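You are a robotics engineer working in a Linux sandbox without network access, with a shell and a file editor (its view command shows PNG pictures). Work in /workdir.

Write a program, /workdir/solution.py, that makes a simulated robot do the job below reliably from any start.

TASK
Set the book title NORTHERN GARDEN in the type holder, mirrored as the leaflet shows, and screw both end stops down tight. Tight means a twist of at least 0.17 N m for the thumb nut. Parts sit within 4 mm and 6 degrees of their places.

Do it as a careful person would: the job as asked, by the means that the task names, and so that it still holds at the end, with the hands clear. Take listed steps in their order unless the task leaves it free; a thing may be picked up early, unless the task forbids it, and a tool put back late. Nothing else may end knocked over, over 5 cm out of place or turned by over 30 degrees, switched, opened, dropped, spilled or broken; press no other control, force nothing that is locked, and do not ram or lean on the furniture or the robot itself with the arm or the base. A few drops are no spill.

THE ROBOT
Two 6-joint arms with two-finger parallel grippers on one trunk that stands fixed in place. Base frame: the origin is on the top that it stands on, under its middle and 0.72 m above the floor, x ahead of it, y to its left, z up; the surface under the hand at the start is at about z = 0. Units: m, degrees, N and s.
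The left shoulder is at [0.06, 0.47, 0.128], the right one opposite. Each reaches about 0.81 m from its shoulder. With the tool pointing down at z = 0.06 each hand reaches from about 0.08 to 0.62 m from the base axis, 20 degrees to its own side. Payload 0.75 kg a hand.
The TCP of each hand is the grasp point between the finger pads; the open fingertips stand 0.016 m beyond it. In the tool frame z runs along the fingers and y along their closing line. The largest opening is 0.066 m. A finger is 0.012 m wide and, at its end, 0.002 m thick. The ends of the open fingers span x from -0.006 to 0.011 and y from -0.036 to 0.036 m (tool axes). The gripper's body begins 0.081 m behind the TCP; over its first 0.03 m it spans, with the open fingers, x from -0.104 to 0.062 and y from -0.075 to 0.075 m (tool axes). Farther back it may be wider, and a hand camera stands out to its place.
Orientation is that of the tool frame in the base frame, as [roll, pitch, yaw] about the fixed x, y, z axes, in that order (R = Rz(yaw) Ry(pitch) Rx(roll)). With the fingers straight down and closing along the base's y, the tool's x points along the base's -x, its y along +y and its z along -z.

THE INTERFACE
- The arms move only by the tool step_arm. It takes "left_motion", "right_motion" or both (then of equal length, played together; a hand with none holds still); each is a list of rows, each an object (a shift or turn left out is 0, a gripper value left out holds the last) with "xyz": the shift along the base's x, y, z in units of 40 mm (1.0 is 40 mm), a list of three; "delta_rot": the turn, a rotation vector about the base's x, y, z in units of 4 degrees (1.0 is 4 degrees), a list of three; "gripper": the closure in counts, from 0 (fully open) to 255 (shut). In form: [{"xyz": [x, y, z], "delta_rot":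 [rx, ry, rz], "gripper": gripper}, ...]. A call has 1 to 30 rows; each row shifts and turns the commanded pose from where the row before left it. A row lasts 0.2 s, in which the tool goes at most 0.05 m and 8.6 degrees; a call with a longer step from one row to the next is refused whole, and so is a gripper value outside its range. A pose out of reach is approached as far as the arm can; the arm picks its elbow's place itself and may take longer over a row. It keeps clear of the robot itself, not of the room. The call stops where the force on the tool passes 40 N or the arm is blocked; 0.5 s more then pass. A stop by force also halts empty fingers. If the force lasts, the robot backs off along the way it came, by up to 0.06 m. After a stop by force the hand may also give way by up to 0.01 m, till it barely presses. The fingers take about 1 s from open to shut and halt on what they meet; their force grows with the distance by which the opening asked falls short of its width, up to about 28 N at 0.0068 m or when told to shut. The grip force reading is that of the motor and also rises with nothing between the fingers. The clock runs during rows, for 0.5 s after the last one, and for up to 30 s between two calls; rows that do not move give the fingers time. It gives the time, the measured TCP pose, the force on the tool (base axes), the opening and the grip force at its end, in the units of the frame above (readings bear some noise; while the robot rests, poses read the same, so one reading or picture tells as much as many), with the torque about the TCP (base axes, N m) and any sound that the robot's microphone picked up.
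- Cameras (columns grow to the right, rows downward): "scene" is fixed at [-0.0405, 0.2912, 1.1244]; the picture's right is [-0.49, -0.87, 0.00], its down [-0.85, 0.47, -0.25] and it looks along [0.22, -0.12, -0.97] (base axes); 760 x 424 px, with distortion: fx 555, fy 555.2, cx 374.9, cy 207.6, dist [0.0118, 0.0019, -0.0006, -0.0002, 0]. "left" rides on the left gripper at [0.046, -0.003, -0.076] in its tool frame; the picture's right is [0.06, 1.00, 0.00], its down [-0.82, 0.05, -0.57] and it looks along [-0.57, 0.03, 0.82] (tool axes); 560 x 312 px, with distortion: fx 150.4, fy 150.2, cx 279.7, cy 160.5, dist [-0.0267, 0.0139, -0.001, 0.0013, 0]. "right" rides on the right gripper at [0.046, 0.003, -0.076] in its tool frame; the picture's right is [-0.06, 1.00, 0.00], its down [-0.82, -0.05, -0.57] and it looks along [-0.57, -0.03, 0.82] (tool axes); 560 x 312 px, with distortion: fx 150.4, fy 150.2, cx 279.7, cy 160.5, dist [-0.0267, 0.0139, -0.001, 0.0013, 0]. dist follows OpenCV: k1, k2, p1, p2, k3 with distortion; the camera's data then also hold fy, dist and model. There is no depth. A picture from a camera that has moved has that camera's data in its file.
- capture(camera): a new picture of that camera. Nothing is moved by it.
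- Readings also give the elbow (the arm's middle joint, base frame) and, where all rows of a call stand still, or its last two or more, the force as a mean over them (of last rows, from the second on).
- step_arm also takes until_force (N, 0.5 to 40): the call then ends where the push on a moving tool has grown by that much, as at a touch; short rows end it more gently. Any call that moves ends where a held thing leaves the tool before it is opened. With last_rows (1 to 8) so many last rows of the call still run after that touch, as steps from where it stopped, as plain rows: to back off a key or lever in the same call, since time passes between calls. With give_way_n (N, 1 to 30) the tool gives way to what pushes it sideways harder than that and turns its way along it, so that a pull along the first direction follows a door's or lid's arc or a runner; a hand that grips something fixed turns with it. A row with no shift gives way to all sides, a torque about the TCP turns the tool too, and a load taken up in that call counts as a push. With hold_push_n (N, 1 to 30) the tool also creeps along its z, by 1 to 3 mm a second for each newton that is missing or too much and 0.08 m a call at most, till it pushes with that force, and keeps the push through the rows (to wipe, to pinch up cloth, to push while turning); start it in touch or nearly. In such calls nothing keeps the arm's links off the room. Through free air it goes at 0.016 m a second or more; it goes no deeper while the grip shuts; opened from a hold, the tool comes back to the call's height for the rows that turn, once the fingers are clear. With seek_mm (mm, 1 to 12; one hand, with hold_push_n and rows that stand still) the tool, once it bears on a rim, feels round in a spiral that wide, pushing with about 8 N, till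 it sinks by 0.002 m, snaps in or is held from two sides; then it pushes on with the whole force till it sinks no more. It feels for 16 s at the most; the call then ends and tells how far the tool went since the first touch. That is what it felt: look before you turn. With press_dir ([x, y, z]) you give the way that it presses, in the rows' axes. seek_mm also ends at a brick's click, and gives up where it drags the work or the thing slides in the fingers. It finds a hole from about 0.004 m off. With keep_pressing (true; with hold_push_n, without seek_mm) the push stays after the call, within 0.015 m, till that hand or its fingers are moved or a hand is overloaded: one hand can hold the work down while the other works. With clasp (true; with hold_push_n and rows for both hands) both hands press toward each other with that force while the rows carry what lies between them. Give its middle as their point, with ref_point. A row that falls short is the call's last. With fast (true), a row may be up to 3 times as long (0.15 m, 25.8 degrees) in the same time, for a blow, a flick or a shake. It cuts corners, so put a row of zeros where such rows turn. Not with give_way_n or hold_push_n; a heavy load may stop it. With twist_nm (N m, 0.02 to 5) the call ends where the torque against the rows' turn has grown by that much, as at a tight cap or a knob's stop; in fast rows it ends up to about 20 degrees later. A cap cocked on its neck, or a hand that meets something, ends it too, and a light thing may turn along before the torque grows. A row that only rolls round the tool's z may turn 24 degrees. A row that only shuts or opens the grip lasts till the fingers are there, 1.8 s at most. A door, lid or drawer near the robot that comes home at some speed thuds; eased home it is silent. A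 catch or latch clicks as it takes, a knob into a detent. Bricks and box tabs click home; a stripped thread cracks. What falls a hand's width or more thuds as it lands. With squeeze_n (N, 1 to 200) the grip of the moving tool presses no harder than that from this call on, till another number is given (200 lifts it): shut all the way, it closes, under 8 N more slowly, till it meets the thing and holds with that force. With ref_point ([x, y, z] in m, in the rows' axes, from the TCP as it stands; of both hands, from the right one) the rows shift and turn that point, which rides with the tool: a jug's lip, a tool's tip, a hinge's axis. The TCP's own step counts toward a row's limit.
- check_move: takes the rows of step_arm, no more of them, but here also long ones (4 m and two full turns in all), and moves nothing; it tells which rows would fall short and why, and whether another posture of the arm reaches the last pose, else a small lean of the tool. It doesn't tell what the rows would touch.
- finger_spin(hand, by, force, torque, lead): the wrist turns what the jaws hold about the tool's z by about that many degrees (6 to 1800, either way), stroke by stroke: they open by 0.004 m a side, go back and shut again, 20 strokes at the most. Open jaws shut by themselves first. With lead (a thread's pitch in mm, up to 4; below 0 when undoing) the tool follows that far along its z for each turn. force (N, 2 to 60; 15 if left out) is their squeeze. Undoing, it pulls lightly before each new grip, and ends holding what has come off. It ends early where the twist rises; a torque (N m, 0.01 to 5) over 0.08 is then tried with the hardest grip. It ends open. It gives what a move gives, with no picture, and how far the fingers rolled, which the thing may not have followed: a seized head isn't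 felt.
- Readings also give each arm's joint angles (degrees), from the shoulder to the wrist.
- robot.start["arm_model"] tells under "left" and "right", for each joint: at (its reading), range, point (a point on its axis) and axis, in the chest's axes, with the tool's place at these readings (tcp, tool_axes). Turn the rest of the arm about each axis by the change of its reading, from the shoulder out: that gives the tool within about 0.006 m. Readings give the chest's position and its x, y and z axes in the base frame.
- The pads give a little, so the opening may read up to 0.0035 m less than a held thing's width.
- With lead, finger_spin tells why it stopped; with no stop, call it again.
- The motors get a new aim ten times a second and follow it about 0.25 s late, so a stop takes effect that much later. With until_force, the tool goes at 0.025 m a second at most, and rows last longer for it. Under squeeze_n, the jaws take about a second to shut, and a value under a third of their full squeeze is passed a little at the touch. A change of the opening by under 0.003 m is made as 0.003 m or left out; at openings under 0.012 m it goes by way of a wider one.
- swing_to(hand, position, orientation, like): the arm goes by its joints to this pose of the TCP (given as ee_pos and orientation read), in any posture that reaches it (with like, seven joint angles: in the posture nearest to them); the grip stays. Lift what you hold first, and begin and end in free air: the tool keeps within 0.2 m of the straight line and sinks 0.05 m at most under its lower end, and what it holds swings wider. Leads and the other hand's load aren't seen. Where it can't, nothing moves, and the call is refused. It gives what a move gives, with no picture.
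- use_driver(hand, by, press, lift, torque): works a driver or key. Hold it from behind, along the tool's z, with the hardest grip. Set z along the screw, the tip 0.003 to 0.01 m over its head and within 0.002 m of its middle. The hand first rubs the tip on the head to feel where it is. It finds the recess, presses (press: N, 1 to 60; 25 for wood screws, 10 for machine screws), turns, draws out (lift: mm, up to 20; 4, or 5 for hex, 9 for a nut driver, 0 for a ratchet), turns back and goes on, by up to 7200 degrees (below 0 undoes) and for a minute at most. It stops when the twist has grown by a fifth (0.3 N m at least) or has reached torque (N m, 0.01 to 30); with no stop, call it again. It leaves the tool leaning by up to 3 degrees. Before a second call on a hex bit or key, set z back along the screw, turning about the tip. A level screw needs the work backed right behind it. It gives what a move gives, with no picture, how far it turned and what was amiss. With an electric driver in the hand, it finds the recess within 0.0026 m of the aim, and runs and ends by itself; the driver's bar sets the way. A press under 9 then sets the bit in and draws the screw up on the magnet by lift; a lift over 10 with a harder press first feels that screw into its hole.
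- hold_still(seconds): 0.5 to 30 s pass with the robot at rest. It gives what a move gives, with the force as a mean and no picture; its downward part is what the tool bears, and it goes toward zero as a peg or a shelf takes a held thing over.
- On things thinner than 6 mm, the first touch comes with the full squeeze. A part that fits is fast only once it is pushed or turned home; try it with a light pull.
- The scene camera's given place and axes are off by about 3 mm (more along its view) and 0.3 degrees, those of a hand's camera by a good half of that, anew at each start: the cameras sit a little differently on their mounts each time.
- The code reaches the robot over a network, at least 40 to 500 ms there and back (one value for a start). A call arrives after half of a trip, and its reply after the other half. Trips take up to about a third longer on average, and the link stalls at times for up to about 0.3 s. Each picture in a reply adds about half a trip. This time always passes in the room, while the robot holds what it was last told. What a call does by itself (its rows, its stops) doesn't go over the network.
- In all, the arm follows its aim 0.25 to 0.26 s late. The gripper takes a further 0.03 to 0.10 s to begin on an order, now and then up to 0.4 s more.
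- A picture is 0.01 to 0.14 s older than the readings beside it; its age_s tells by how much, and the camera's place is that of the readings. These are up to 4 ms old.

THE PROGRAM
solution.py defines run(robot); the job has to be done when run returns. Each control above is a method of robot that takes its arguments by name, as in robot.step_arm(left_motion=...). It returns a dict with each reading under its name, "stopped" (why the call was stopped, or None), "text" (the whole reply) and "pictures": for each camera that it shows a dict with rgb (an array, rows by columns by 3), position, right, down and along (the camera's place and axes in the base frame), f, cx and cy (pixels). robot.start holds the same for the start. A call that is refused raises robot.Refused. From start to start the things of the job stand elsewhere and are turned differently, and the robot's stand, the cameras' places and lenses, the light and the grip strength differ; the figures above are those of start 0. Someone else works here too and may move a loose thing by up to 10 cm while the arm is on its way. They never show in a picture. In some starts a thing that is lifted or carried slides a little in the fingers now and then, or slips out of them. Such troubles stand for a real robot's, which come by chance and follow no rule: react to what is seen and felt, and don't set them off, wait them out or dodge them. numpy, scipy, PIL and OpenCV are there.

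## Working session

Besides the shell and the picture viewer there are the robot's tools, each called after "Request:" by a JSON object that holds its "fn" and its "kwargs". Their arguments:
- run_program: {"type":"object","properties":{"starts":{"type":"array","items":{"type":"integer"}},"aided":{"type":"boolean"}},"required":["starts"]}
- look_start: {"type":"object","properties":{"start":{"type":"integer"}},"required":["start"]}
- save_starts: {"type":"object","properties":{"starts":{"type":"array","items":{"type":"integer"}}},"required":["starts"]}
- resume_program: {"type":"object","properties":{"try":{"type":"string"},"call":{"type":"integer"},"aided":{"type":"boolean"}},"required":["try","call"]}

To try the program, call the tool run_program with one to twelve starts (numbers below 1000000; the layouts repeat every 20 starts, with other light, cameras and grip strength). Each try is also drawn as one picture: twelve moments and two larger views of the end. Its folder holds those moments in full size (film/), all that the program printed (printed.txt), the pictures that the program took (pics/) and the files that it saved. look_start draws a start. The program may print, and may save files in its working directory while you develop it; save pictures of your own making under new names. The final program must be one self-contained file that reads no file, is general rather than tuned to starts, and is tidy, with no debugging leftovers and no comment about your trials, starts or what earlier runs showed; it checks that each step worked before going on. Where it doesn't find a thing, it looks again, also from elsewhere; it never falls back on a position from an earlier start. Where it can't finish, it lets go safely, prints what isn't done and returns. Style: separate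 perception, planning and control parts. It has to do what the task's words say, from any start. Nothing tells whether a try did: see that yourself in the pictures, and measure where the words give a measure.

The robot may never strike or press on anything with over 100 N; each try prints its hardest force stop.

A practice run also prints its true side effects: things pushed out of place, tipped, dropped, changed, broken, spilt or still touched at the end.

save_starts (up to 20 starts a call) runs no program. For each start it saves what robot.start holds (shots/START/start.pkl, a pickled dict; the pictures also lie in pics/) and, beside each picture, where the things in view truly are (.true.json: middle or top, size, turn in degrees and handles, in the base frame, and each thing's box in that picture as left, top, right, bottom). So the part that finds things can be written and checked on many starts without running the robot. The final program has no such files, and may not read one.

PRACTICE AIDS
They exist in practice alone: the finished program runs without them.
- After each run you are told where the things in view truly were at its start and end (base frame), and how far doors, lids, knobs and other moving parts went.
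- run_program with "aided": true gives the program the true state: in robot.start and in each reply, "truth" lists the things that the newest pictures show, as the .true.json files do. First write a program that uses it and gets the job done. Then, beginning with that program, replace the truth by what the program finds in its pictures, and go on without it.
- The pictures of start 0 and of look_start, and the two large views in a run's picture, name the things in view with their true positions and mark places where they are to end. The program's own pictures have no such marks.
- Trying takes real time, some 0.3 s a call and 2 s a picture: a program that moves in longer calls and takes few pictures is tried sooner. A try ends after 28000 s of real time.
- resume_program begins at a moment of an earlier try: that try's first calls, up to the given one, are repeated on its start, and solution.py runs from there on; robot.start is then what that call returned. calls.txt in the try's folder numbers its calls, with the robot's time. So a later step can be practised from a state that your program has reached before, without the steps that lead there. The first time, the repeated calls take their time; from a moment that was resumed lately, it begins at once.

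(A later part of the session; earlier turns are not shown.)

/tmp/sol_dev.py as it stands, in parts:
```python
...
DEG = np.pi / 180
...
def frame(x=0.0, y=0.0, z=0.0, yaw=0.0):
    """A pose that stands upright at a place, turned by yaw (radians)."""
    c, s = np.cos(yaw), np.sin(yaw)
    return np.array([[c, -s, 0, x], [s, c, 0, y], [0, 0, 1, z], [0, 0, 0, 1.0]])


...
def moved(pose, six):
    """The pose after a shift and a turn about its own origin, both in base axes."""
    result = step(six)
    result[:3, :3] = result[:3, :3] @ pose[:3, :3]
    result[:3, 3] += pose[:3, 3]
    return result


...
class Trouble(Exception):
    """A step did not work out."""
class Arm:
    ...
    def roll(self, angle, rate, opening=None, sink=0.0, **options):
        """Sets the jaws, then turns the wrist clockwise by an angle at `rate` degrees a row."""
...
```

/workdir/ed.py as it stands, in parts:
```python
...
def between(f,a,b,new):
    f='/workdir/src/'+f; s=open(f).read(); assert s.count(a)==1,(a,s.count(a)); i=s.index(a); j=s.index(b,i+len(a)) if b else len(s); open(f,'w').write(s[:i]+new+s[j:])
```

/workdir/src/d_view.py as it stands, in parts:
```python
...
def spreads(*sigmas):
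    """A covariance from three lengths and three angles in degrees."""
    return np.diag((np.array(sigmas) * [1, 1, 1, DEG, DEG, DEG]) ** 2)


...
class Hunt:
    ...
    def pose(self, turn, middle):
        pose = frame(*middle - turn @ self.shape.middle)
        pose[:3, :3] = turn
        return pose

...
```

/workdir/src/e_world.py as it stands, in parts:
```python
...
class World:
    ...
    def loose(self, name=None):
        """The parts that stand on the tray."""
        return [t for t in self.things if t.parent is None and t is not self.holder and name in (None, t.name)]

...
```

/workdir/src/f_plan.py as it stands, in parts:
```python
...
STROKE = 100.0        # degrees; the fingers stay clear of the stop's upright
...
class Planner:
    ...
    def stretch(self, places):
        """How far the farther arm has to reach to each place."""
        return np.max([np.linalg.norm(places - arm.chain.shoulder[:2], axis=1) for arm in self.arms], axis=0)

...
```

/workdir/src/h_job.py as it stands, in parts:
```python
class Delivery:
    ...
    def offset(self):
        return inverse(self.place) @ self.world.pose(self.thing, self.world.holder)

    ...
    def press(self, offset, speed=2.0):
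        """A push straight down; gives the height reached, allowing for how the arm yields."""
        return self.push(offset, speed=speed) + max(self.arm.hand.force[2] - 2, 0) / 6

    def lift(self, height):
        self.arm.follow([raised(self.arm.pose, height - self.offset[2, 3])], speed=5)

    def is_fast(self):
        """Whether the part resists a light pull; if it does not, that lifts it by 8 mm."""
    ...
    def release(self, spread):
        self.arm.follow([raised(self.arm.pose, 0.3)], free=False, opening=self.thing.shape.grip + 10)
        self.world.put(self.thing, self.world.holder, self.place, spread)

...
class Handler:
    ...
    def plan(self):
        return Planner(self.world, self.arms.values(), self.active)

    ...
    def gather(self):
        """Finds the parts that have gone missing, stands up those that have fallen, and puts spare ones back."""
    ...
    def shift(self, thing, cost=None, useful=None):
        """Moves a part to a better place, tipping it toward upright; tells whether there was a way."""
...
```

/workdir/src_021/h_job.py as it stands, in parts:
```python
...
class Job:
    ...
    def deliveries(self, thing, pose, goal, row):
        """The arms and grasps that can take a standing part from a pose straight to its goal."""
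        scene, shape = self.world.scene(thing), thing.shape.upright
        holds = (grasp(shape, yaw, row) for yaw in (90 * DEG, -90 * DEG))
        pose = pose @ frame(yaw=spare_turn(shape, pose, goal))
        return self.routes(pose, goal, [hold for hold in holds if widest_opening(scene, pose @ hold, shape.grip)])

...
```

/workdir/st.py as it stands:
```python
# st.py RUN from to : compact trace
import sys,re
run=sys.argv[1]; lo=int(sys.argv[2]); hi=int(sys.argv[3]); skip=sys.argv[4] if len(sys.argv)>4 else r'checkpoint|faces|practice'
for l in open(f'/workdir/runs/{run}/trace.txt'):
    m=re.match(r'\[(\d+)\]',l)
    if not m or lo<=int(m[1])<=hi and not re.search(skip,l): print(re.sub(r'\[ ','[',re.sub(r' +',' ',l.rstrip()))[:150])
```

```bash
cd /workdir && for r in 027 028; do echo == $r; grep -v -e checkpoint -e 'look ho' runs/${r}_start42/trace.txt | awk '{$1=$1};1' | sed 's/\[ /[/g'| cut -c1-120 | head -48; done; python st.py 025_start42 560 595
```

```text
== 027
[534] --- nut right [323.8 -96.8]
[537] see 0.89
[539] see 0.90
[540] grasp [-0.7 -0.3 0. 0.4 0. -0. ] [0.4 1.1 2.4]
[541] width 23.80 24.50
[544] == try 1.50 0
[551] aimed [1.3 0.5 7.5 0.6 0. 0. ] [0.8 1.9 -0.9]
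[552] pushed [2.5 -0.7 4.9 0.1 -0.1 0. ] [0.2 -2. 1.8]
[553] 14.40 ['the right tool went since the first touch: [0.0015, -0.0095, -0.007]'] it sank and bears again, or is held
[553] sought [4.5 -8.9 -3.4 0.2 -0.3 -0.2] [-0.8 -0.7 3.6]
[554] seen [5. -8.9 0.6 18.6 -1. -1. ] [-0.8 -0.7 3.6]
[554] holder [216.4 13.9]
[555] unscrewed [2. -8.7 0.5 17.9 6.4 43.2] [-0.6 -1.3 -0.2]
[556] lifted [2.5 -4.7 15.8 19. 6.5 43.3] [-0.4 1. -4.5]
[556] == try 0 1.50
[566] aimed [-0.1 2.6 6.8 0.3 0. -0.1] [0.5 2.3 0.4]
[567] pushed [-0.9 -0.3 2.4 -0.1 0.2 -0. ] [0.3 0.2 2.7]
[568] 8.10 ['the right tool went since the first touch: [-0.0001, -0.006, -0.0045]'] it sank and bears again, or is held
[568] sought [-0.8 -5.5 -6.7 -0.1 -0.6 -0.9] [-0.6 -4.6 -3.8]
[569] seen [-0.4 0.6 -2.1 1.8 1. -1.6] [-0.6 -4.6 -3.8]
[569] holder [216.1 14. ]
[570] unscrewed [-1.2 1.1 1.4 1.5 16.6 39.3] [6. 1. -1.5]
[571] lifted [-1.8 6.5 16.6 2.9 16.7 39.4] [0.7 -0.6 -3.5]
[571] == try -1.50 0
[574] aimed [-1.5 0.3 7.5 0.3 -0.4 -0.5] [-0.3 -1.2 -0.6] stopped in row 4 (right hand): the held thing left the tool; t
[575] Traceback (most recent call last):
File "solution.py", line 2343, in run
(_main(job, rec) if '_main' in globals() else job.run())
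~~~~~^^^^^^^^^^
File "solution.py", line 2365, in _main
d.push(frame(x,y,top-1.5), speed=1)
~~~~~~^^^^^^^^^^^^^^^^^^^^^^^^^^^^^
File "solution.py", line 1763, in push
self.check_grip()
~~~~~~~~~~~~~~~^^
File "solution.py", line 1732, in check_grip
raise Trouble("a part slipped out of the fingers")
<run_path>.Trouble: a part slipped out of the fingers

== 028
[338] --- stop right [325.3 38.5]
[341] see 0.69
[343] see 0.72
[346] grasp [0.4 0.3 -0.7 -0.2 0.1 0.1] [1. 3.2 1.8]
[347] width 19.20 20.40
[351] == try 0 0.30
[359] aimed [0.2 0.2 23.9 -4.5 0.1 0. ] [0.3 2.4 -1.8]
[360] pushed [-0.2 1.1 18.6 -3.8 -0.1 0. ] [-0.8 -4.1 3.8]
[361] 3.40 ['the right tool went since the first touch: [-0.0007, 0.0031, -0.0191]'] it sank and bears again, or is held
[361] sought [0.2 -2.7 -0.6 -3.9 -0.1 0.3] [-0.8 0.4 2.2]
[362] seen [-0.5 -1.1 0.1 -4.2 0.1 0.2] [-0.8 0.4 2.2]
[362] holder [217.4 13.7]
[363] lifted [-1.7 -5.4 34.3 -5.5 0.6 0.3] [1. 1. -3.6]
[363] == try 1.80 0
[366] aimed [1.5 -0.7 24.3 -4.5 0.4 0.1] [-1.3 -1.4 0.6]
[367] pushed [1.5 0.1 17.7 -4. 0.1 0.1] [0.6 2.2 1.7]
[368] 18.50 ['the right tool went since the first touch: [-0.0019, 0.0003, 0.0]']
[368] sought [2.9 -2.3 -1.2 -4.1 -0.6 0.4] [-0.8 4.8 10.1]
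[369] seen [0.8 -0.9 0.3 -1.3 -1. 0.7] [-0.8 4.8 10.1]
[369] holder [216.6 13.8]
[370] lifted [0.1 -0.5 9.1 -1.6 -0.9 1.1] [0.3 -0.1 -3.7]
[370] == try 0 2
[373] aimed [0.4 1.7 22.8 -3.8 -0.4 0.3] [-1.7 -1.5 -2. ]
[374] pushed [-0.4 2. 18.6 -4. -0.1 -0.1] [0.3 0.4 7.7]
[375] 12.50 ['the right tool went since the first touch: [-0.0003, 0.0046, -0.0195]'] it sank and bears again, or is hel
[375] sought [0.1 -2.6 -0.6 -3.9 -0. -0. ] [0.6 -1.8 0. ]
[376] seen [-0.5 -1.5 1.7 -1.8 0.7 0.3] [0.6 -1.8 0. ]
[376] holder [216.6 13.9]
[377] lifted [-1.4 -5.6 33.9 -2.9 1.2 0.1] [1. 0.5 -3.4]
[377] == try -1.80 0
[382] aimed [-2.2 0.6 24.6 -3.3 0.1 -0. ] [-1. -1.3 -1.8]
[383] pushed [-2.7 -0.1 18.1 -4. 0. -0.2] [0.2 -0.1 9.5]
[384] 16.90 ['the right tool went since the first touch: [-0.0047, 0.003, -0.0069]']
[384] sought [1.9 -3.3 11.4 -4.4 0.4 -0.6] [2.6 -5.3 5.8]
[385] seen [1.2 -1.5 10.5 -10.8 -0.5 -0.5] [2.6 -5.3 5.8]
[385] holder [216.7 14. ]
[386] lifted [1.8 -2.6 16.9 -10.5 -0.1 -1.3] [3.9 -5. -6.8]
[386] == try 0 -1.80
[390] aimed [-0.3 -2.3 24.2 -4.3 0. 0.1] [1.3 2.9 -1. ]
[391] pushed [0.8 0.2 18.2 -4. 0. 0.1] [1.6 0.8 3.5]
[392] 18.50 ['the right tool went since the first touch: [0.0005, -0.0005, 0.0]']
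[392] sought [-0.2 -0.8 1.2 -4.1 0. 1.3] [-1.1 3.5 8.7]
[393] seen [0.9 -1. 1.7 -4.1 -0.2 0.3] [-1.1 3.5 8.7]
[393] holder [217.7 12.9]
[394] lifted [-0. -0.6 11. -4.4 -0.3 1.9] [-0.1 3. -5. ]
[394] == try 0 0.30
[399] aimed [0.2 0.8 23.8 -4.1 -0.1 0.2] [-0.7 0.9 -0.4]
[400] pushed [-0.3 1.3 18. -4. 0.1 0.1] [-0.9 -4.2 3.4]
[561] aimed [0.3 -0.4 6.2 -0.4 -0. 0.2] [0.8 2.4 -0.9]
[562] pushed [-0.6 -1.4 3.1 -0.3 0.1 -0.1] [-0.1 1.7 7.8]
[563] pushed [-0.3 -1. 2.1 -0.1 -0. -0.1] [-0.1 -1.9 15.8]
[566] look ho0.79 nu0.78 [-1.3 0.7 -1.7 -0.7 -5.7 1.9]
[567] aimed [0.3 0.2 7.5 -0.2 -0.2 -0. ] [-0.6 -5.5 -0.8]
[568] pushed [-0.6 -0.6 2.9 -0.2 0.1 0.1] [-1.1 -3.1 5.4]
[569] pushed [-0.7 -0.4 2.9 -0.1 0.2 0.1] [-2.2 -3.7 13.5]
[572] look ho0.79 nu0.77 [-1.4 0.7 -1.6 -0.5 -6.2 2.1]
[575] aimed [0.1 -0. 7.6 0.6 -0.2 -0.1] [-0.1 2.9 -0.9]
[576] pushed [-0.2 -0.7 2.6 0. 0.1 -0. ] [-0.7 -1. 1.8]
[577] pushed [-0.2 -1.1 1. 0.1 0.1 -0. ] [0.3 2.4 14.1]
[581] nut [-20.4 -113. 24.6] 0.25 0.71 [216.1 15. ]
[585] 0 [1. -2.1 2.4 -1.8 1.5] [0.7 2.9 1.1] 0.03 0.00
[585] TROUBLE tightening the near nut the fingers have lost the nut
[592] TROUBLE setting on the near nut a nut has come off its stud
[595] --- nut right [171.2 -158.5]
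```

```bash
cd /workdir && grep -n -e TROUBLE -e '--- shift' -e '--- search' -e '--- O' runs/029_start52/trace.txt | cut -c1-200; grep checkpoint runs/029_start61/trace.txt | tr '\n' ' '; cat src/e_world.py
```

```text
17:[55] --- O right [ 177.5 -220. ]
19:[57] TROUBLE sort 2 of the far row a part is not where it was
21:[60] --- shift O right [ 211.9 -186.3    8. ] [0. 0. 1.] rank 0 pitch -0.00 0.00 0.00 open 19.30 35.30 to [293.  -1.] 0
27:[75] TROUBLE sort 2 of the far row the part is out of reach
29:[78] --- shift O right [294.4  -0.5   8. ] [0. 0. 1.] rank 0 pitch -0.00 0.00 0.00 open 19.30 35.30 to [293.  -1.] 0
35:[94] TROUBLE sort 2 of the far row the part is out of reach
37:[97] --- shift O right [294.8  -1.2   8. ] [0. 0. 1.] rank 0 pitch -0.00 0.00 0.00 open 19.30 35.30 to [293.  -1.] 30
43:[115] --- O right [293.4   1.2]
46:[119] TROUBLE sort 2 of the far row another part is in the fingers' way
48:[122] --- O right [293.7   1.3]
296:[484] --- shift nut right [330.1 -39.    8. ] [-0. -0.  1.] rank 0 pitch -0.00 -0.00 -0.00 open 24.50 40.50 to [309.  -1.] 0
[0] checkpoint 0 [36] checkpoint [51] checkpoint [70] checkpoint [87] checkpoint [105] checkpoint [123] checkpoint [151] checkpoint [167] checkpoint [183] checkpoint [185] checkpoint [206] checkpoint [222] checkpoint [238] checkpoint [254] checkpoint [273] checkpoint [293] checkpoint [310] checkpoint [327] checkpoint [356] checkpoint [377] checkpoint [412] checkpoint 808.50 [507] checkpoint 995.00 [590] checkpoint 1135.60 [685] checkpoint 1296.80 [780] checkpoint 1458.60 [843] checkpoint 1563.20 

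class Thing:
    """A part with its pose in its parent: the room (None), the holder or a hand."""

    def __init__(self, shape):
        self.shape, self.name = shape, shape.name
        self.parent, self.anchor, self.slot = None, np.eye(4), None
        self.seen, self.missed, self.sharpest, self.balked = 1, 0, np.inf, False


class Hand:
    """What is known of one arm: its readings, and where its errors sit in the filter."""

    # Joint offsets, sag of shoulder and elbow, the foot's place, a drift, the camera's mount.
    ERRORS = np.r_[[2.0 * DEG] * 6, [1.0 * DEG] * 2, [3.0] * 3, [0.5] * 3, [0.15 * DEG] * 3, [2.0] * 3, [0.2 * DEG] * 3]
    DRIFT, MOUNT = slice(11, 17), slice(17, 23)

    def __init__(self, start, side, first):
        self.side, self.chain = side, Chain(start, side)
        self.slot = slice(first, first + len(self.ERRORS))
        self.mount = inverse(read_pose(start, side)) @ View.given_pose(start["pictures"][side])
        self.fingers = [Thing(finger_shape(sign)) for sign in (1, -1)]
        self.last_look, self.knows_holder = None, False
        self.greys = []    # how this camera shows the holder's steel
        self.note(start)

    def note(self, reply):
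        self.read = read_pose(reply, self.side)
        joints = np.radians(reply[self.side + "_joint angles"])[Chain.USED]
        exact = self.chain.solve(self.read, joints)
        self.joints = joints if exact is None else exact
        self.opening = 1000 * reply[self.side + "_grip_width"]
        self.force = np.array(reply[self.side + "_ft_force"])
        self.torque = np.array(reply[self.side + "_ft_torque"])


class World:
    """A Kalman filter over the arms' errors and the poses of all things seen so far."""

    VAGUE = 6.0    # a thing whose place is less certain than this could be taken for another

    def __init__(self, start):
        self.hands = {side: Hand(start, side, k * len(Hand.ERRORS)) for k, side in enumerate(SIDES)}
        self.state = np.zeros(2 * len(Hand.ERRORS))
        self.spread = np.diag(np.r_[Hand.ERRORS, Hand.ERRORS] ** 2)
        self.things, self.holder, self.reader = [], None, GlyphReader()
        self.ground = []    # places at which parts stood at first
        self.census = collections.Counter()    # how many parts of each name there were at first
        self.lost = []      # names and last places of parts that have gone missing
        self.taken = []     # places at which something unknown was felt

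    # ------------------------------------------------------------------ poses

    def tool(self, hand, joints):
        """Where the tool truly is at these read joints, and its motion for each joint."""
        errors = self.state[hand.slot]
        joints = joints + errors[:6]
        joints[1:3] += errors[6:8] * self.levers(hand, joints)
        pose, motions = hand.chain.forward(joints)
        shift = frame(*errors[8:11])
        return shift @ pose @ step(errors[Hand.DRIFT]), adjoint(shift) @ motions

    @staticmethod
    def levers(hand, joints):
        pose, motions = hand.chain.forward(joints)
        return (adjoint(frame(*-pose[:3, 3])) @ motions)[2, 1:3] / 400 + [1.0, 0.7]

    def located(self, item):
        """The pose of a hand or thing, and its motion about the origin for each state entry."""
        slopes = np.zeros((6, len(self.state)))
        if item is None:
            return np.eye(4), slopes
        if isinstance(item, Hand):
            pose, motions = self.tool(item, item.joints)
            slopes[:, item.slot][:, :17] = np.c_[motions, motions[:, 1:3] * self.levers(item, item.joints),
                                                 np.eye(6)[:, :3], adjoint(pose)]
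            return pose, slopes
        pose, slopes = self.located(item.parent)
        return self.attached(pose @ item.anchor, slopes, item.slot)

    def attached(self, pose, slopes, slot):
        if slot is not None:
            slopes = slopes.copy()
            slopes[:, slot] += adjoint(pose)
            pose = pose @ step(self.state[slot])
        return pose, slopes

    def camera(self, hand):
        pose, slopes = self.located(hand)
        first = hand.slot.start
        return self.attached(pose @ hand.mount, slopes, slice(first + Hand.MOUNT.start, first + Hand.MOUNT.stop))

    def pose(self, item, within=None):
        return inverse(self.located(within)[0]) @ self.located(item)[0]

    def relative(self, camera, thing):
        """A thing's pose in the camera's frame, and its motion in its own axes."""
        pose, slopes = self.located(thing)
        return inverse(camera[0]) @ pose, adjoint(inverse(pose)) @ (slopes - camera[1])

    def doubt(self, camera, thing):
        """How uncertain a thing's place is, as seen from the camera."""
        slopes = self.relative(camera, thing)[1][:2]
        return np.sqrt(np.linalg.eigvalsh(slopes @ self.spread @ slopes.T)[-1])

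    def scene(self, without=None):
        """The shapes and poses of the things that are not in a hand."""
        return [(t.shape, self.pose(t)) for t in self.things if t is not without and not isinstance(t.parent, Hand)]

    # ------------------------------------------------------------------ bookkeeping

    def put(self, thing, parent, anchor, spread):
        """Enters a thing, or says anew where it is in its parent."""
        if thing.slot is None:
            thing.slot = slice(len(self.state), len(self.state) + 6)
            self.state, self.spread = np.pad(self.state, (0, 6)), np.pad(self.spread, (0, 6))
        if thing not in self.things:
            self.things.append(thing)
        thing.parent, thing.anchor, thing.missed = parent, anchor, 0
        self.state[thing.slot] = self.spread[thing.slot, :] = self.spread[:, thing.slot] = 0
        self.spread[thing.slot, thing.slot] = spread
        return thing

    def turn(self, thing, angle):
        """Counts a symmetric part as turned by an angle under which it looks the same."""
        change = adjoint(frame(yaw=-angle))
        thing.anchor = thing.anchor @ frame(yaw=angle)
        self.state[thing.slot] = change @ self.state[thing.slot]
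        self.spread[thing.slot, :] = change @ self.spread[thing.slot, :]
        self.spread[:, thing.slot] = self.spread[:, thing.slot] @ change.T

    def loosen(self, thing, spread):
        self.spread[thing.slot, thing.slot] += spread

    def forget(self, thing):
        self.lost.append((thing.shape.upright.name, self.pose(thing)[:3, 3]))
        keep = np.r_[:thing.slot.start, thing.slot.stop:len(self.state)]
        self.state, self.spread = self.state[keep], self.spread[np.ix_(keep, keep)]
        self.things.remove(thing)
        for other in self.things:
            if other.slot.start > thing.slot.start:
                other.slot = slice(other.slot.start - 6, other.slot.stop - 6)
        thing.slot = None

    def loose(self, name=None):
        """The parts that stand on the tray."""
        return [t for t in self.things if t.parent is None and t is not self.holder and name in (None, t.name)]

    def fallen(self):
        return [t for t in self.loose() if t.shape is not t.shape.upright]

    def missing(self):
        return self.census - collections.Counter(thing.shape.upright.name for thing in self.things)

    def held(self, hand):
        return next((t for t in self.things if t.parent is hand), None)

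    def age(self, hand):
        """The arm's drift is renewed with the way it has come since it last looked."""
        if hand.last_look is not None:
            way = difference(hand.read, hand.last_look)
            kept = np.exp(-(np.linalg.norm(way[:3]) + 100 * np.linalg.norm(way[3:]) + 3) / 150)
            entries = np.arange(hand.slot.start, hand.slot.stop)[Hand.DRIFT]
            self.state[entries] *= kept
            self.spread[entries, :] *= kept
            self.spread[:, entries] *= kept
            self.spread[entries, entries] += (1 - kept ** 2) * Hand.ERRORS[Hand.DRIFT] ** 2
        hand.last_look = hand.read

    # ------------------------------------------------------------------ looking

    def observe(self, hand, picture, discover=False):
        """Takes in a picture; gives the sightings of all things that were in view."""
        exact = hand.chain.solve(View.given_pose(picture) @ inverse(hand.mount), hand.joints)
        if exact is not None:
            hand.joints, hand.read = exact, hand.chain.forward(exact)[0]
        self.age(hand)
        view = self.view = View(picture)
        for finger, sign in zip(hand.fingers, (1, -1)):
            finger.parent, finger.anchor = hand, frame(y=sign * hand.opening / 2)
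            view.block(apply(self.relative(self.camera(hand), finger)[0], finger.shape.hull))
        for thing in self.things:
            if thing.parent is None:
                self.loosen(thing, spreads(0.03, 0.03, 0, 0, 0, 0.02))
        if not hand.knows_holder or self.holder.missed:
            self.spot_holder(hand, view)
        sightings = self.match(hand, view, self.things + ([] if self.held(hand) else hand.fingers))
        self.update(hand, {t: s for t, s in sightings.items() if self.good(s)})
        again = self.match(hand, view, [t for t in self.things if not self.good(sightings.get(t))], wide=True)
        self.update(hand, {t: s for t, s in again.items() if self.good(s)})
        sightings.update(again)
        self.balance_colours(hand, view, sightings.get(self.holder))
        for thing, sighting in sightings.items():
            if self.good(sighting):
                thing.seen, thing.missed = thing.seen + 1, 0
            elif sighting.plain and sighting.quality < 0.75 * self.least(thing):
                thing.missed += 1
        for thing in self.loose():
            if thing.missed >= min(thing.seen, 2):
                self.forget(thing)
                discover = True
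            elif thing.name in LETTERS and self.good(sightings.get(thing)):
                self.read_again(hand, thing, sightings[thing])
        if discover:
            sightings.update(self.discover(hand, view))
        return sightings

    def balance_colours(self, hand, view, holder):
        """Takes the camera's colour cast out of a picture."""
        if self.good(holder) and len(hand.greys) < 150:
            hand.greys += [colour / colour.mean() for colour in view.colours(holder.relative, holder.shape.face) if 40 < colour.max() < 245]
        if len(hand.greys) > 5:
            view.image /= np.median(hand.greys, axis=0)

    @staticmethod
    def least(thing):
        return 0.3 if thing.name.startswith("fallen") else {"holder": 0.42, "stop": 0.42, SPACER: 0.38}.get(thing.name, 0.53)

    def good(self, sighting):
        return sighting is not None and sighting.quality > self.least(sighting.shape)

    def match(self, hand, view, things, wide=False):
        camera = self.camera(hand)
        places = {t: self.relative(camera, t) for t in self.things + hand.fingers}
        sightings = {}
        for thing in things:
            relative, slopes = places[thing]
            if self.doubt(camera, thing) > self.VAGUE:
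                continue
            near = [(t.shape, places[t][0]) for t in self.things if t is not thing and
                    (self.holder in (t, thing) or t.parent is hand or np.linalg.norm((places[t][0] - relative)[:3, 3]) < 75)]
            sighting = Sighting(view, thing.shape, relative, near)
            if not sighting.usable or (thing is not self.holder and sighting.share < 0.3):
                continue
            spread = slopes @ self.spread @ slopes.T + spreads(0.25, 0.25, 0.1, 0.1, 0.1, 0.2)
            if wide:
                spread += self.upset(thing)
            sighting.search(spread)
            sighting = Sighting(view, thing.shape, sighting.relative, [
                (shape, sighting.relative @ inverse(relative) @ pose) for shape, pose in near if not wide] or near)
            if sighting.usable:
                sightings[thing] = sighting.refine(2 * spread)
        return sightings

    def upset(self, thing):
        """How far a thing may have shifted unnoticed."""
        if isinstance(thing.parent, Hand):
            return spreads(0.3, 2, 2, 6, 0.5, 0.5)
        if thing.parent is not None:
            return spreads(0.3, 1.5, 0, 0, 0, 1)
        return spreads(4, 4, 0, 0, 0, 2) if thing is self.holder else spreads(2.5, 2.5, 0, 0, 0, 5)

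    def update(self, hand, sightings):
        """An iterated Kalman step; a thing that disagrees with the rest is taken to have shifted."""
        prior, doubted = self.state.copy(), set()
        while sightings:
            self.state = prior.copy()
            for _ in range(3):
                camera = self.camera(hand)
                stiffness, pull, strain = np.zeros_like(self.spread), np.zeros_like(prior), {}
                for thing, sighting in sightings.items():
                    relative, slopes = self.relative(camera, thing)
                    own_stiffness, own_pull, cost = sighting.equations(relative)
                    stiffness += slopes.T @ own_stiffness @ slopes
                    pull += slopes.T @ own_pull
                    if thing.slot is not None and thing not in doubted:
                        own = self.spread[thing.slot, thing.slot] + spreads(*[0.15] * 6)
                        change = (self.state - prior)[thing.slot]
                        strain[thing] = cost - sighting.cost + change @ np.linalg.solve(own, change)
                posterior = np.linalg.solve(np.eye(len(prior)) + self.spread @ stiffness, self.spread)
                self.state = prior + posterior @ (pull + stiffness @ (self.state - prior))
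            worst = max(strain, key=strain.get, default=None)
            if worst is None or strain[worst] < 60:
                self.spread = (posterior + posterior.T) / 2
                return
            doubted.add(worst)
            self.loosen(worst, self.upset(worst))

    def read_again(self, hand, thing, sighting):
        """Checks a letter's name whenever it is seen better than before."""
        if sighting.share > 0.9 and sighting.grain < 0.85 * thing.sharpest:
            thing.sharpest = sighting.grain
            place = apply(self.pose(thing), (0, 0, LETTER_HEIGHT))
            name, pose, score, _ = self.reader.read(sighting.view, self.camera(hand)[0], place)
            turn = wrap(heading(pose) - heading(self.pose(thing)), np.pi if name in "HNO" else 2 * np.pi)
            if score > 0.8 and (name != thing.name or abs(turn) > 30 * DEG):
                thing.shape, thing.name = LETTERS[name], name
                self.put(thing, None, pose, spreads(1.5, 1.5, 0, 0, 0, 5))

    def spot_holder(self, hand, view):
        """Looks for the holder anywhere in the picture, by way of its dots."""
        finder = Finder(view, self.camera(hand)[0], self.reader)
        best = max((s for s in finder.holders() if s.quality > 0.5 and s.share > 0.25), key=lambda s: s.quality, default=None)
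        if best is not None:
            if self.holder is None or self.holder.missed:
                self.holder = self.enter(self.holder or Thing(SHAPES["holder"]), finder.camera @ best.relative)
            self.update(hand, {self.holder: best})
            hand.knows_holder = True

    def discover(self, hand, view):
        """Enters the parts in the picture that are not known yet.

        One picture does not tell a standing stop from a fallen one, so a lost stop is left to the hunt.
        """
        camera = self.camera(hand)[0]
        finder, found = Finder(view, camera, self.reader), {}
        doubts = {thing: self.doubt(self.camera(hand), thing) for thing in self.loose()}
        known = np.zeros_like(view.blocked)
        for thing in self.things:
            corners = apply(inverse(camera) @ self.pose(thing), thing.shape.corners)
            if corners[:, 2].max() > 25:
                cv2.fillConvexPoly(known, cv2.convexHull(np.clip(view.project(corners), -3000, 3000).astype(np.int32)), 1)
        for sighting in sorted(finder.parts(known), key=lambda s: -s.quality):
            shape, pose = sighting.shape, camera @ sighting.relative
            twin = any(thing.name == shape.name and np.linalg.norm((self.pose(thing) - pose)[:2, 3]) < 3 * doubt
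                       for thing, doubt in doubts.items())
            possible = shape.name in LETTERS or not self.census or (shape.name in self.missing() and shape.name != "stop")
            if possible and not twin and room(self.scene(), apply(pose, shape.boxes.mean(axis=1))).min() > 5:
                found[self.enter(Thing(shape), pose)] = sighting
        self.update(hand, found)
        return found

    def enter_fallen(self, name, pose):
        """Enters a part in any posture; one that seems to lie flat on the tray is taken to do so."""
        shape, spread = FALLEN[name], spreads(1, 1, 1, 3, 3, 3)
        rank, axis = shape.upright.nearest_rest(pose)
        up, middle = pose[:3, :3] @ axis, apply(pose, shape.middle)
        flat = frame(*middle) @ step(np.r_[0, 0, 0, np.cross(up, Z)]) @ frame(*-middle) @ pose
        gap = apply(flat, shape.corners)[:, 2].min() - TRAY
        if up[2] > np.cos(9 * DEG) and abs(gap) < 3.5:
            pose = raised(flat, -gap)
            if name == "stop" and rank == 0:
                shape, spread = shape.upright, spreads(1.5, 1.5, 0, 0, 0, 3)
                pose = frame(*pose[:2, 3], TRAY, heading(pose))
        self.put(Thing(shape), None, pose, spread).seen = 2

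    def enter(self, thing, pose):
        return self.put(thing, None, frame(*pose[:2, 3], TRAY, heading(pose)), spreads(30, 30, 0, 0, 0, 15))
```

```bash
cd /workdir && cp -r src src_029 && cat > /tmp/e.py <<'EOF'
from ed import *
between('h_job.py', '''            delivery.press(frame(x, row * y, top - 2.5), speed=1)''', '''        delivery.release(spreads(0.3, 0.3, 2, 0, 0, 0))''',
'''            delivery.press(frame(x, row * y, top - 2.5), speed=1)
            height = delivery.press(frame(x, row * y, max(delivery.offset[2, 3] - 4.5, -1.5)), speed=1)
            if height < top - 1.5:
                delivery.arm.roll(STROKE / 2, 8, twist_nm=0.15)
                if delivery.is_fast() or height < 0.5:
                    break
            delivery.lift(top + 2)
        else:
            raise Trouble("a nut does not go onto its stud")
''')
between('h_job.py', '''        for thing in sorted(world.loose(name), key=lambda thing: np.linalg.norm((world.pose(thing) - goal)[:2, 3])):''', '''    def shift(self, thing''',
'''        things = sorted(world.loose(name), key=lambda thing: np.linalg.norm((world.pose(thing) - goal)[:2, 3]))
        for errors, thing in itertools.product(((2.5, -2.5), (0,)), things):
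            def cost(places):
                return 4 * plan.stretch(places) + np.linalg.norm(places - world.pose(thing)[:2, 3], axis=1)

            def useful(pose):
                return all(any(plan.deliveries(thing, moved(pose, [e, e, 0, 0, 0, 2 * e * DEG]), goal, row)) for e in errors)

            if self.shift(thing, cost, useful):
                self.gather()
                return

''')
EOF
PYTHONPATH=. python /tmp/e.py && sed -n '/def relay/,/def shift/p;/def start_nut/,/def reach_for/p' src/h_job.py && python mk.py resume=029_start61:507
```

```text
    def relay(self, name, goal, row):
        """Sets a part down where an arm that reaches the goal can take it."""
        world, plan = self.world, self.plan
        things = sorted(world.loose(name), key=lambda thing: np.linalg.norm((world.pose(thing) - goal)[:2, 3]))
        for errors, thing in itertools.product(((2.5, -2.5), (0,)), things):
            def cost(places):
                return 4 * plan.stretch(places) + np.linalg.norm(places - world.pose(thing)[:2, 3], axis=1)

            def useful(pose):
                return all(any(plan.deliveries(thing, moved(pose, [e, e, 0, 0, 0, 2 * e * DEG]), goal, row)) for e in errors)

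            if self.shift(thing, cost, useful):
                self.gather()
                return

    def shift(self, thing, cost=None, useful=None):
    def start_nut(self, row):
        """Sets a nut on the thread of its stud and gives it its first turn."""
        delivery = self.fetch("nut", frame(*stud(row, THREAD_TOP)[:3, 3]), row)
        top = STUD_TOP - THREAD_TOP
        delivery.bring(frame(z=top + 2), 20)
        for x, y in AIMS:
            if not delivery.aim(frame(x, row * y, top + 2), (0.4, 0.4, 1.0, 1, 1, 4)):
                continue
            delivery.press(frame(x, row * y, top - 2.5), speed=1)
            height = delivery.press(frame(x, row * y, max(delivery.offset[2, 3] - 4.5, -1.5)), speed=1)
            if height < top - 1.5:
                delivery.arm.roll(STROKE / 2, 8, twist_nm=0.15)
                if delivery.is_fast() or height < 0.5:
                    break
            delivery.lift(top + 2)
        else:
            raise Trouble("a nut does not go onto its stud")
        delivery.release(spreads(0.3, 0.3, 2, 0, 0, 0))
        self.placed[row, "nut"] = delivery.thing

    def reach_for(self, nut, row):
```

Request:
{"fn": "resume_program", "kwargs": {"try": "029_start61", "call": 507}}

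```text
start 61: the program ran to its end; ended at 1228 s after 117 calls; force stops 0; side effects: none; picture: runs/030_start61/film.png
truly, at the start (base frame, m): type holder middle [0.22, 0.015, 0.024], turned -90.0 degrees; brass letter middle [0.175, 0.2, 0.02], turned -90.0 degrees; brass letter middle [0.175, -0.22, 0.02], turned -90.0 degrees; brass letter middle [0.175, 0.35, 0.02], turned -90.0 degrees; brass letter middle [0.175, -0.17, 0.02], turned -90.0 degrees; brass letter middle [0.175, -0.32, 0.02], turned -90.0 degrees; brass letter middle [0.305, 0.25, 0.02], turned -90.0 degrees; brass letter middle [0.24, 0.3, 0.02], turned -90.0 degrees; brass letter middle [0.24, 0.35, 0.02], turned -90.0 degrees; blank spacer middle [0.24, 0.2, 0.018], turned -90.0 degrees; brass letter middle [0.175, -0.27, 0.02], turned -90.0 degrees; brass letter middle [0.305, 0.2, 0.02], turned -90.0 degrees; brass letter middle [0.305, -0.22, 0.02], turned -90.0 degrees; brass letter middle [0.24, -0.17, 0.02], turned -90.0 degrees; brass letter middle [0.24, -0.27, 0.02], turned -90.0 degrees; brass letter middle [0.24, -0.32, 0.02], turned -90.0 degrees
truly, at the end (base frame, m): type holder middle [0.22, 0.018, 0.024], turned -89.0 degrees; brass letter middle [0.199, 0.061, 0.043], turned -89.0 degrees; brass letter middle [0.241, -0.024, 0.043], turned -89.0 degrees; brass letter middle [0.241, -0.006, 0.043], turned -89.0 degrees; brass letter middle [0.241, 0.01, 0.043], turned -89.0 degrees; brass letter middle [0.24, 0.027, 0.043], turned -89.0 degrees; brass letter middle [0.199, 0.045, 0.043], turned -89.0 degrees; brass letter middle [0.239, 0.059, 0.043], turned -90.0 degrees; brass letter middle [0.239, 0.077, 0.043], turned -90.0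 degrees; blank spacer middle [0.2, -0.043, 0.041], turned -90.0 degrees; brass letter middle [0.2, -0.025, 0.043], turned -89.0 degrees; brass letter middle [0.2, -0.007, 0.043], turned -89.0 degrees; brass letter middle [0.2, 0.011, 0.043], turned -89.0 degrees; brass letter middle [0.199, 0.028, 0.043], turned -89.0 degrees; brass letter middle [0.24, 0.043, 0.043], turned -89.0 degrees; brass letter middle [0.241, -0.042, 0.043], turned -89.0 degrees
The title is set and both stops are tight.
```

```bash
cd /workdir && python st.py 030_start61 507 560; python st.py 030_start61 605 700
```

```text
[507] --- nut right [326.3 -96.3]
[510] see 0.94
[511] grasp [-0.3 0.3 -0.1 0.1 0.1 0.1] [0.4 0.3 2.4]
[512] width 24.10 24.50
[514] look ho0.81 nu0.86 [-0.5 -0.4 -0.1 0.1 0.3 0.8]
[517] look ho0.87 nu0.84 [-0.3 -0.4 -0.3 0. 0.5 1.6]
[525] aimed [-0.7 1.9 8.2 0.5 0.4 -0.1] [0. 1. -0.3]
[527] look ho0.84 nu0.86 [-0.2 -0.4 -0.4 0.1 0.7 2.3]
[528] aimed [-0.4 -0.4 7.6 -0.3 -0.2 0.1] [-0.6 -0.1 -1.6]
[529] pushed [-0.3 0.3 2.2 -0.1 0.5 0.1] [-1.5 -0.1 3.3]
[530] pushed [-1.1 0.1 -0.3 -0.2 0.5 0.1] [1. -2. 11.6]
[532] pulled [-2.1 -0.3 0.5 -0.3 0.4 -49.7] [-2.3 -2.6 -14.7]
[535] nut [-20.3 -113.2 24.1] 0.88 0.57 [216.8 16.1]
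[538] 0 [-2.3 -0.6 0.7 -0.5 -0.4] [-2.4 -1.6 0.4] 0.01 23.30
[542] 1 [-2.4 -0.5 -0.7 -0.5 -0.1] [-0.5 4.3 1.4] 0.06 24.10
[544] 2 [-3.6 -0.4 -1.1 -0.6 -0.2] [-1.1 0. -0.3] 0.06 24.10
[546] nut [-20.1 -113.2 23.6] 0.80 0.48 [216.9 16.2]
[551] 3 [-4.3 -0.9 -1.8 -0.7 -0. ] [-0.3 5.6 0.8] 0.09 23.30
[556] 4 [-2.4 -1.1 0.7 -0.6 0.2] [-1.3 -1.6 1.5] 0.08 23.70
[560] 5 [-3.3 -1.1 -0.9 -1.5 0.1] [-3.1 -2.8 0.6] 0.03 24.10
[605] 18 [-2.2 -0.9 0.9 -1.8 0.5] [-2. -0.6 0.9] 0.03 24.10
[609] 19 [-2.5 -0.5 -0.2 -1.6 1. ] [-1.4 -2.7 0. ] 0.03 23.30
[612] 20 [-3.7 -1. 0.1 -2.6 0.1] [-3.2 -5. -1.1] 0.04 23.70
[614] nut [-19.8 -113.4 18.7] 0.72 0.55 [217.3 17.3]
[616] 21 [-0.5 -1.2 1.1 -0.9 0.3] [-1.5 -0.6 0.1] -0.15 23.70 the torque grew by the amount asked; th
[617] twist 0.20
[618] twist 0.32
[619] twist 0.26
[620] twist 0.28
[621] twist 0.32
```

View /workdir/runs/030_start61/film.png

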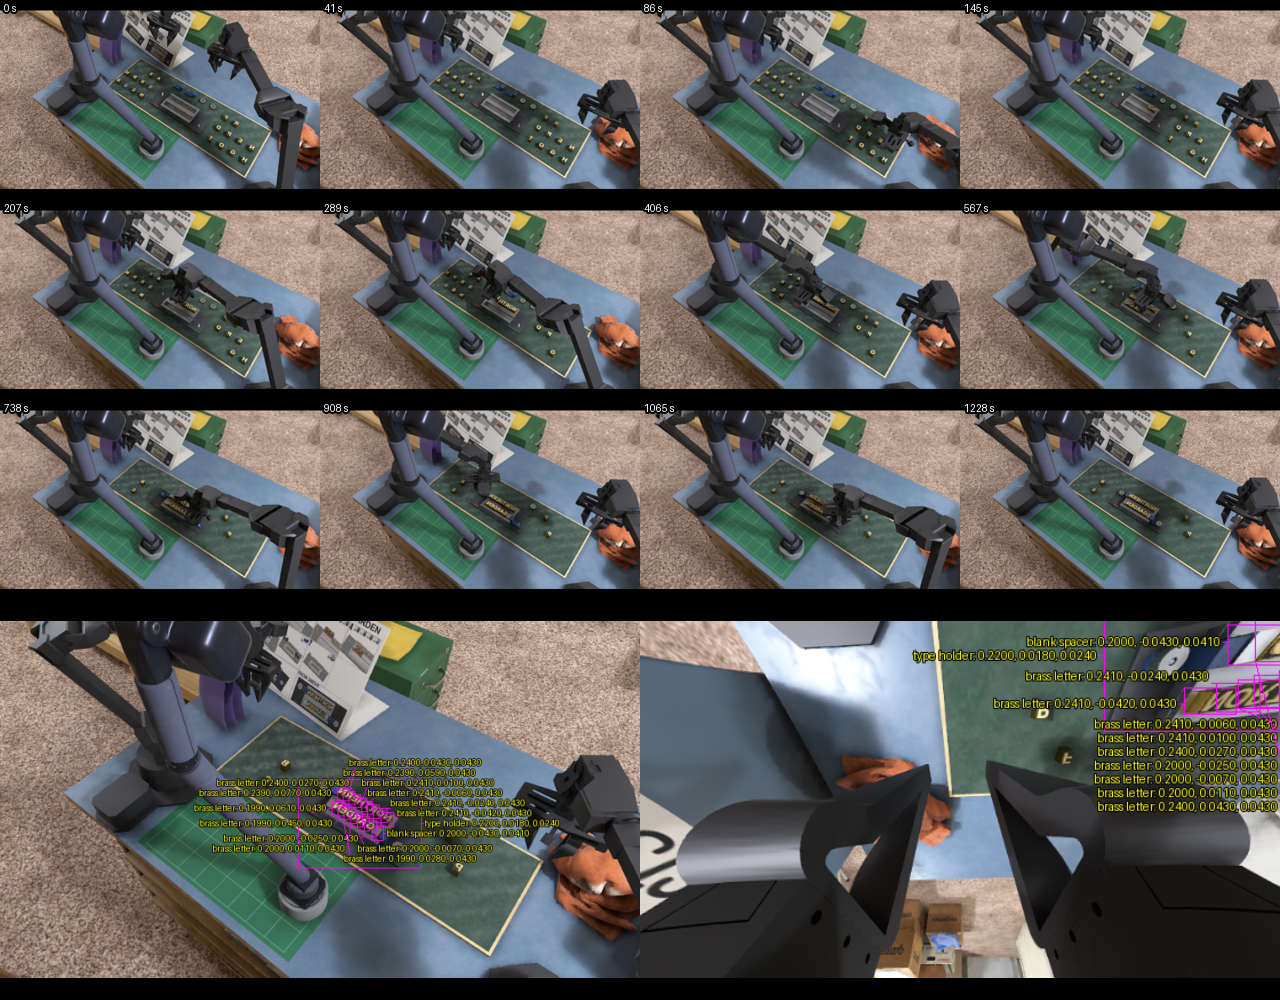

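```bash
cd /workdir && cat tq.py | head -30; for d in runs/029_start*; do echo -n "$d: "; grep -E 'twist|--- nut' $d/trace.txt | awk '/twist/{printf "%s ", $3} /nut/{printf "| "}'; echo; done
```

```text
from dv import *
from geo import LET
S=module('e')
for run in sys.argv[1:]:
    st=load(int(run.split('start')[1])); W=S.World(st); out=[]
    for k,(h,p,r) in enumerate(caps(run)):
        hand=W.hands[h]; hand.note(r['state']); x0=W.state[:46].copy(); n=set(W.things); s=W.observe(hand,p,discover=True)
        a=W.located(hand)[0]; x1=W.state[:46].copy(); W.state[:46]=x0; b=W.located(hand)[0]; W.state[:46]=x1; d=S.difference(a,b)
        bad=' '.join(f"{t.name[:2]}!{int(x.quality*100)}" for t,x in s.items() if not W.good(x) and t.name!='finger')
        out.append(f"{k}{h[0]}:{np.linalg.norm(d[:3]):.1f}/{np.degrees(np.linalg.norm(d[3:])):.1f}"+(f'[{bad}]' if bad else ''))
    print(run,' '.join(out)); P=[];Q=[];ya=[];miss=[];used=set()
    TR={**{k.replace('_',' '):v for k,v in LET.items()},'holder':[(220,15)],'stop':[(328,110),(328,40)],'nut':[(328,-40),(328,-95)]}
    for n,ps in TR.items():
        for q in ps:
            c=[t for t in W.things if t.name==n and np.linalg.norm(W.pose(t)[:2,3]-q)<18]
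            if c: P.append(W.pose(c[0])[:2,3]);Q.append(q);ya.append(0 if n=='nut' else np.degrees(S.wrap(S.heading(W.pose(c[0])),np.pi)));used.add(c[0])
            else: miss.append((n,q))
    P,Q=np.array(P)@[1,1j],np.array(Q)@[1,1j]; c=np.polyfit(Q,P,1); e=abs(np.polyval(c,Q)-P); ya=np.array(ya)-np.degrees(np.angle(c[0]))
    print('   scale',round(abs(c[0]),4),'err rms/max',e.std().round(2),e.max().round(2),'yaw',ya.std().round(2),abs(ya).max().round(1),'missing',miss,'extra',[(t.name,W.pose(t)[:2,3].round()) for t in W.things if t not in used],flush=True)
runs/029_start50: | 0.16 0.18 0.16 0.13 0.11 0.09 0.04 0.14 0.25 0.28 0.33 0.28 | 0.23 0.31 0.35 0.22 0.30 
runs/029_start51: | 0.21 0.25 0.11 0.15 0.09 0.21 0.22 0.31 0.37 0.37 | 0.30 0.07 0.13 0.17 0.24 0.24 0.28 0.30 
runs/029_start52: | 0.18 0.22 0.25 0.34 0.36 0.43 | 0.26 0.26 0.38 0.40 0.48 
runs/029_start53: | 0.23 0.25 0.32 0.28 0.31 | 0.09 0.27 0.31 0.33 
runs/029_start54: | 0.16 0.24 0.25 0.25 0.29 0.30 0.26 0.07 0.10 0.15 0.19 0.26 0.23 0.32 | 0.25 0.31 0.42 0.45 
runs/029_start55: | 0.16 0.33 0.31 0.43 | 0.27 0.33 0.35 
runs/029_start56: | 0.23 0.27 0.30 0.40 | 0.29 0.39 0.34 
runs/029_start57: | 0.25 0.29 0.27 0.15 0.20 0.12 0.08 0.09 0.18 0.35 | 0.20 0.32 0.27 0.30 
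runs/029_start58: | 0.25 0.28 0.23 0.28 0.19 0.08 0.08 0.09 0.26 0.33 | 0.13 0.21 0.21 0.29 0.30 0.38 
runs/029_start59: | 0.28 0.39 0.37 | 0.23 0.28 0.36 0.36 
runs/029_start60: | 0.18 0.16 0.08 0.11 0.18 0.18 0.18 0.24 0.32 0.27 0.27 | 0.16 0.25 0.25 0.36 0.37 0.43 
runs/029_start61: | 0.22 0.28 0.25 0.21 0.11 0.13 0.12 0.17 0.24 0.25 0.09 0.00 0.28 0.31 | | | | 0.17 0.22 0.24 0.26 0.29 0.26 0.29 0.11 0.16 0.16 0.28 
```

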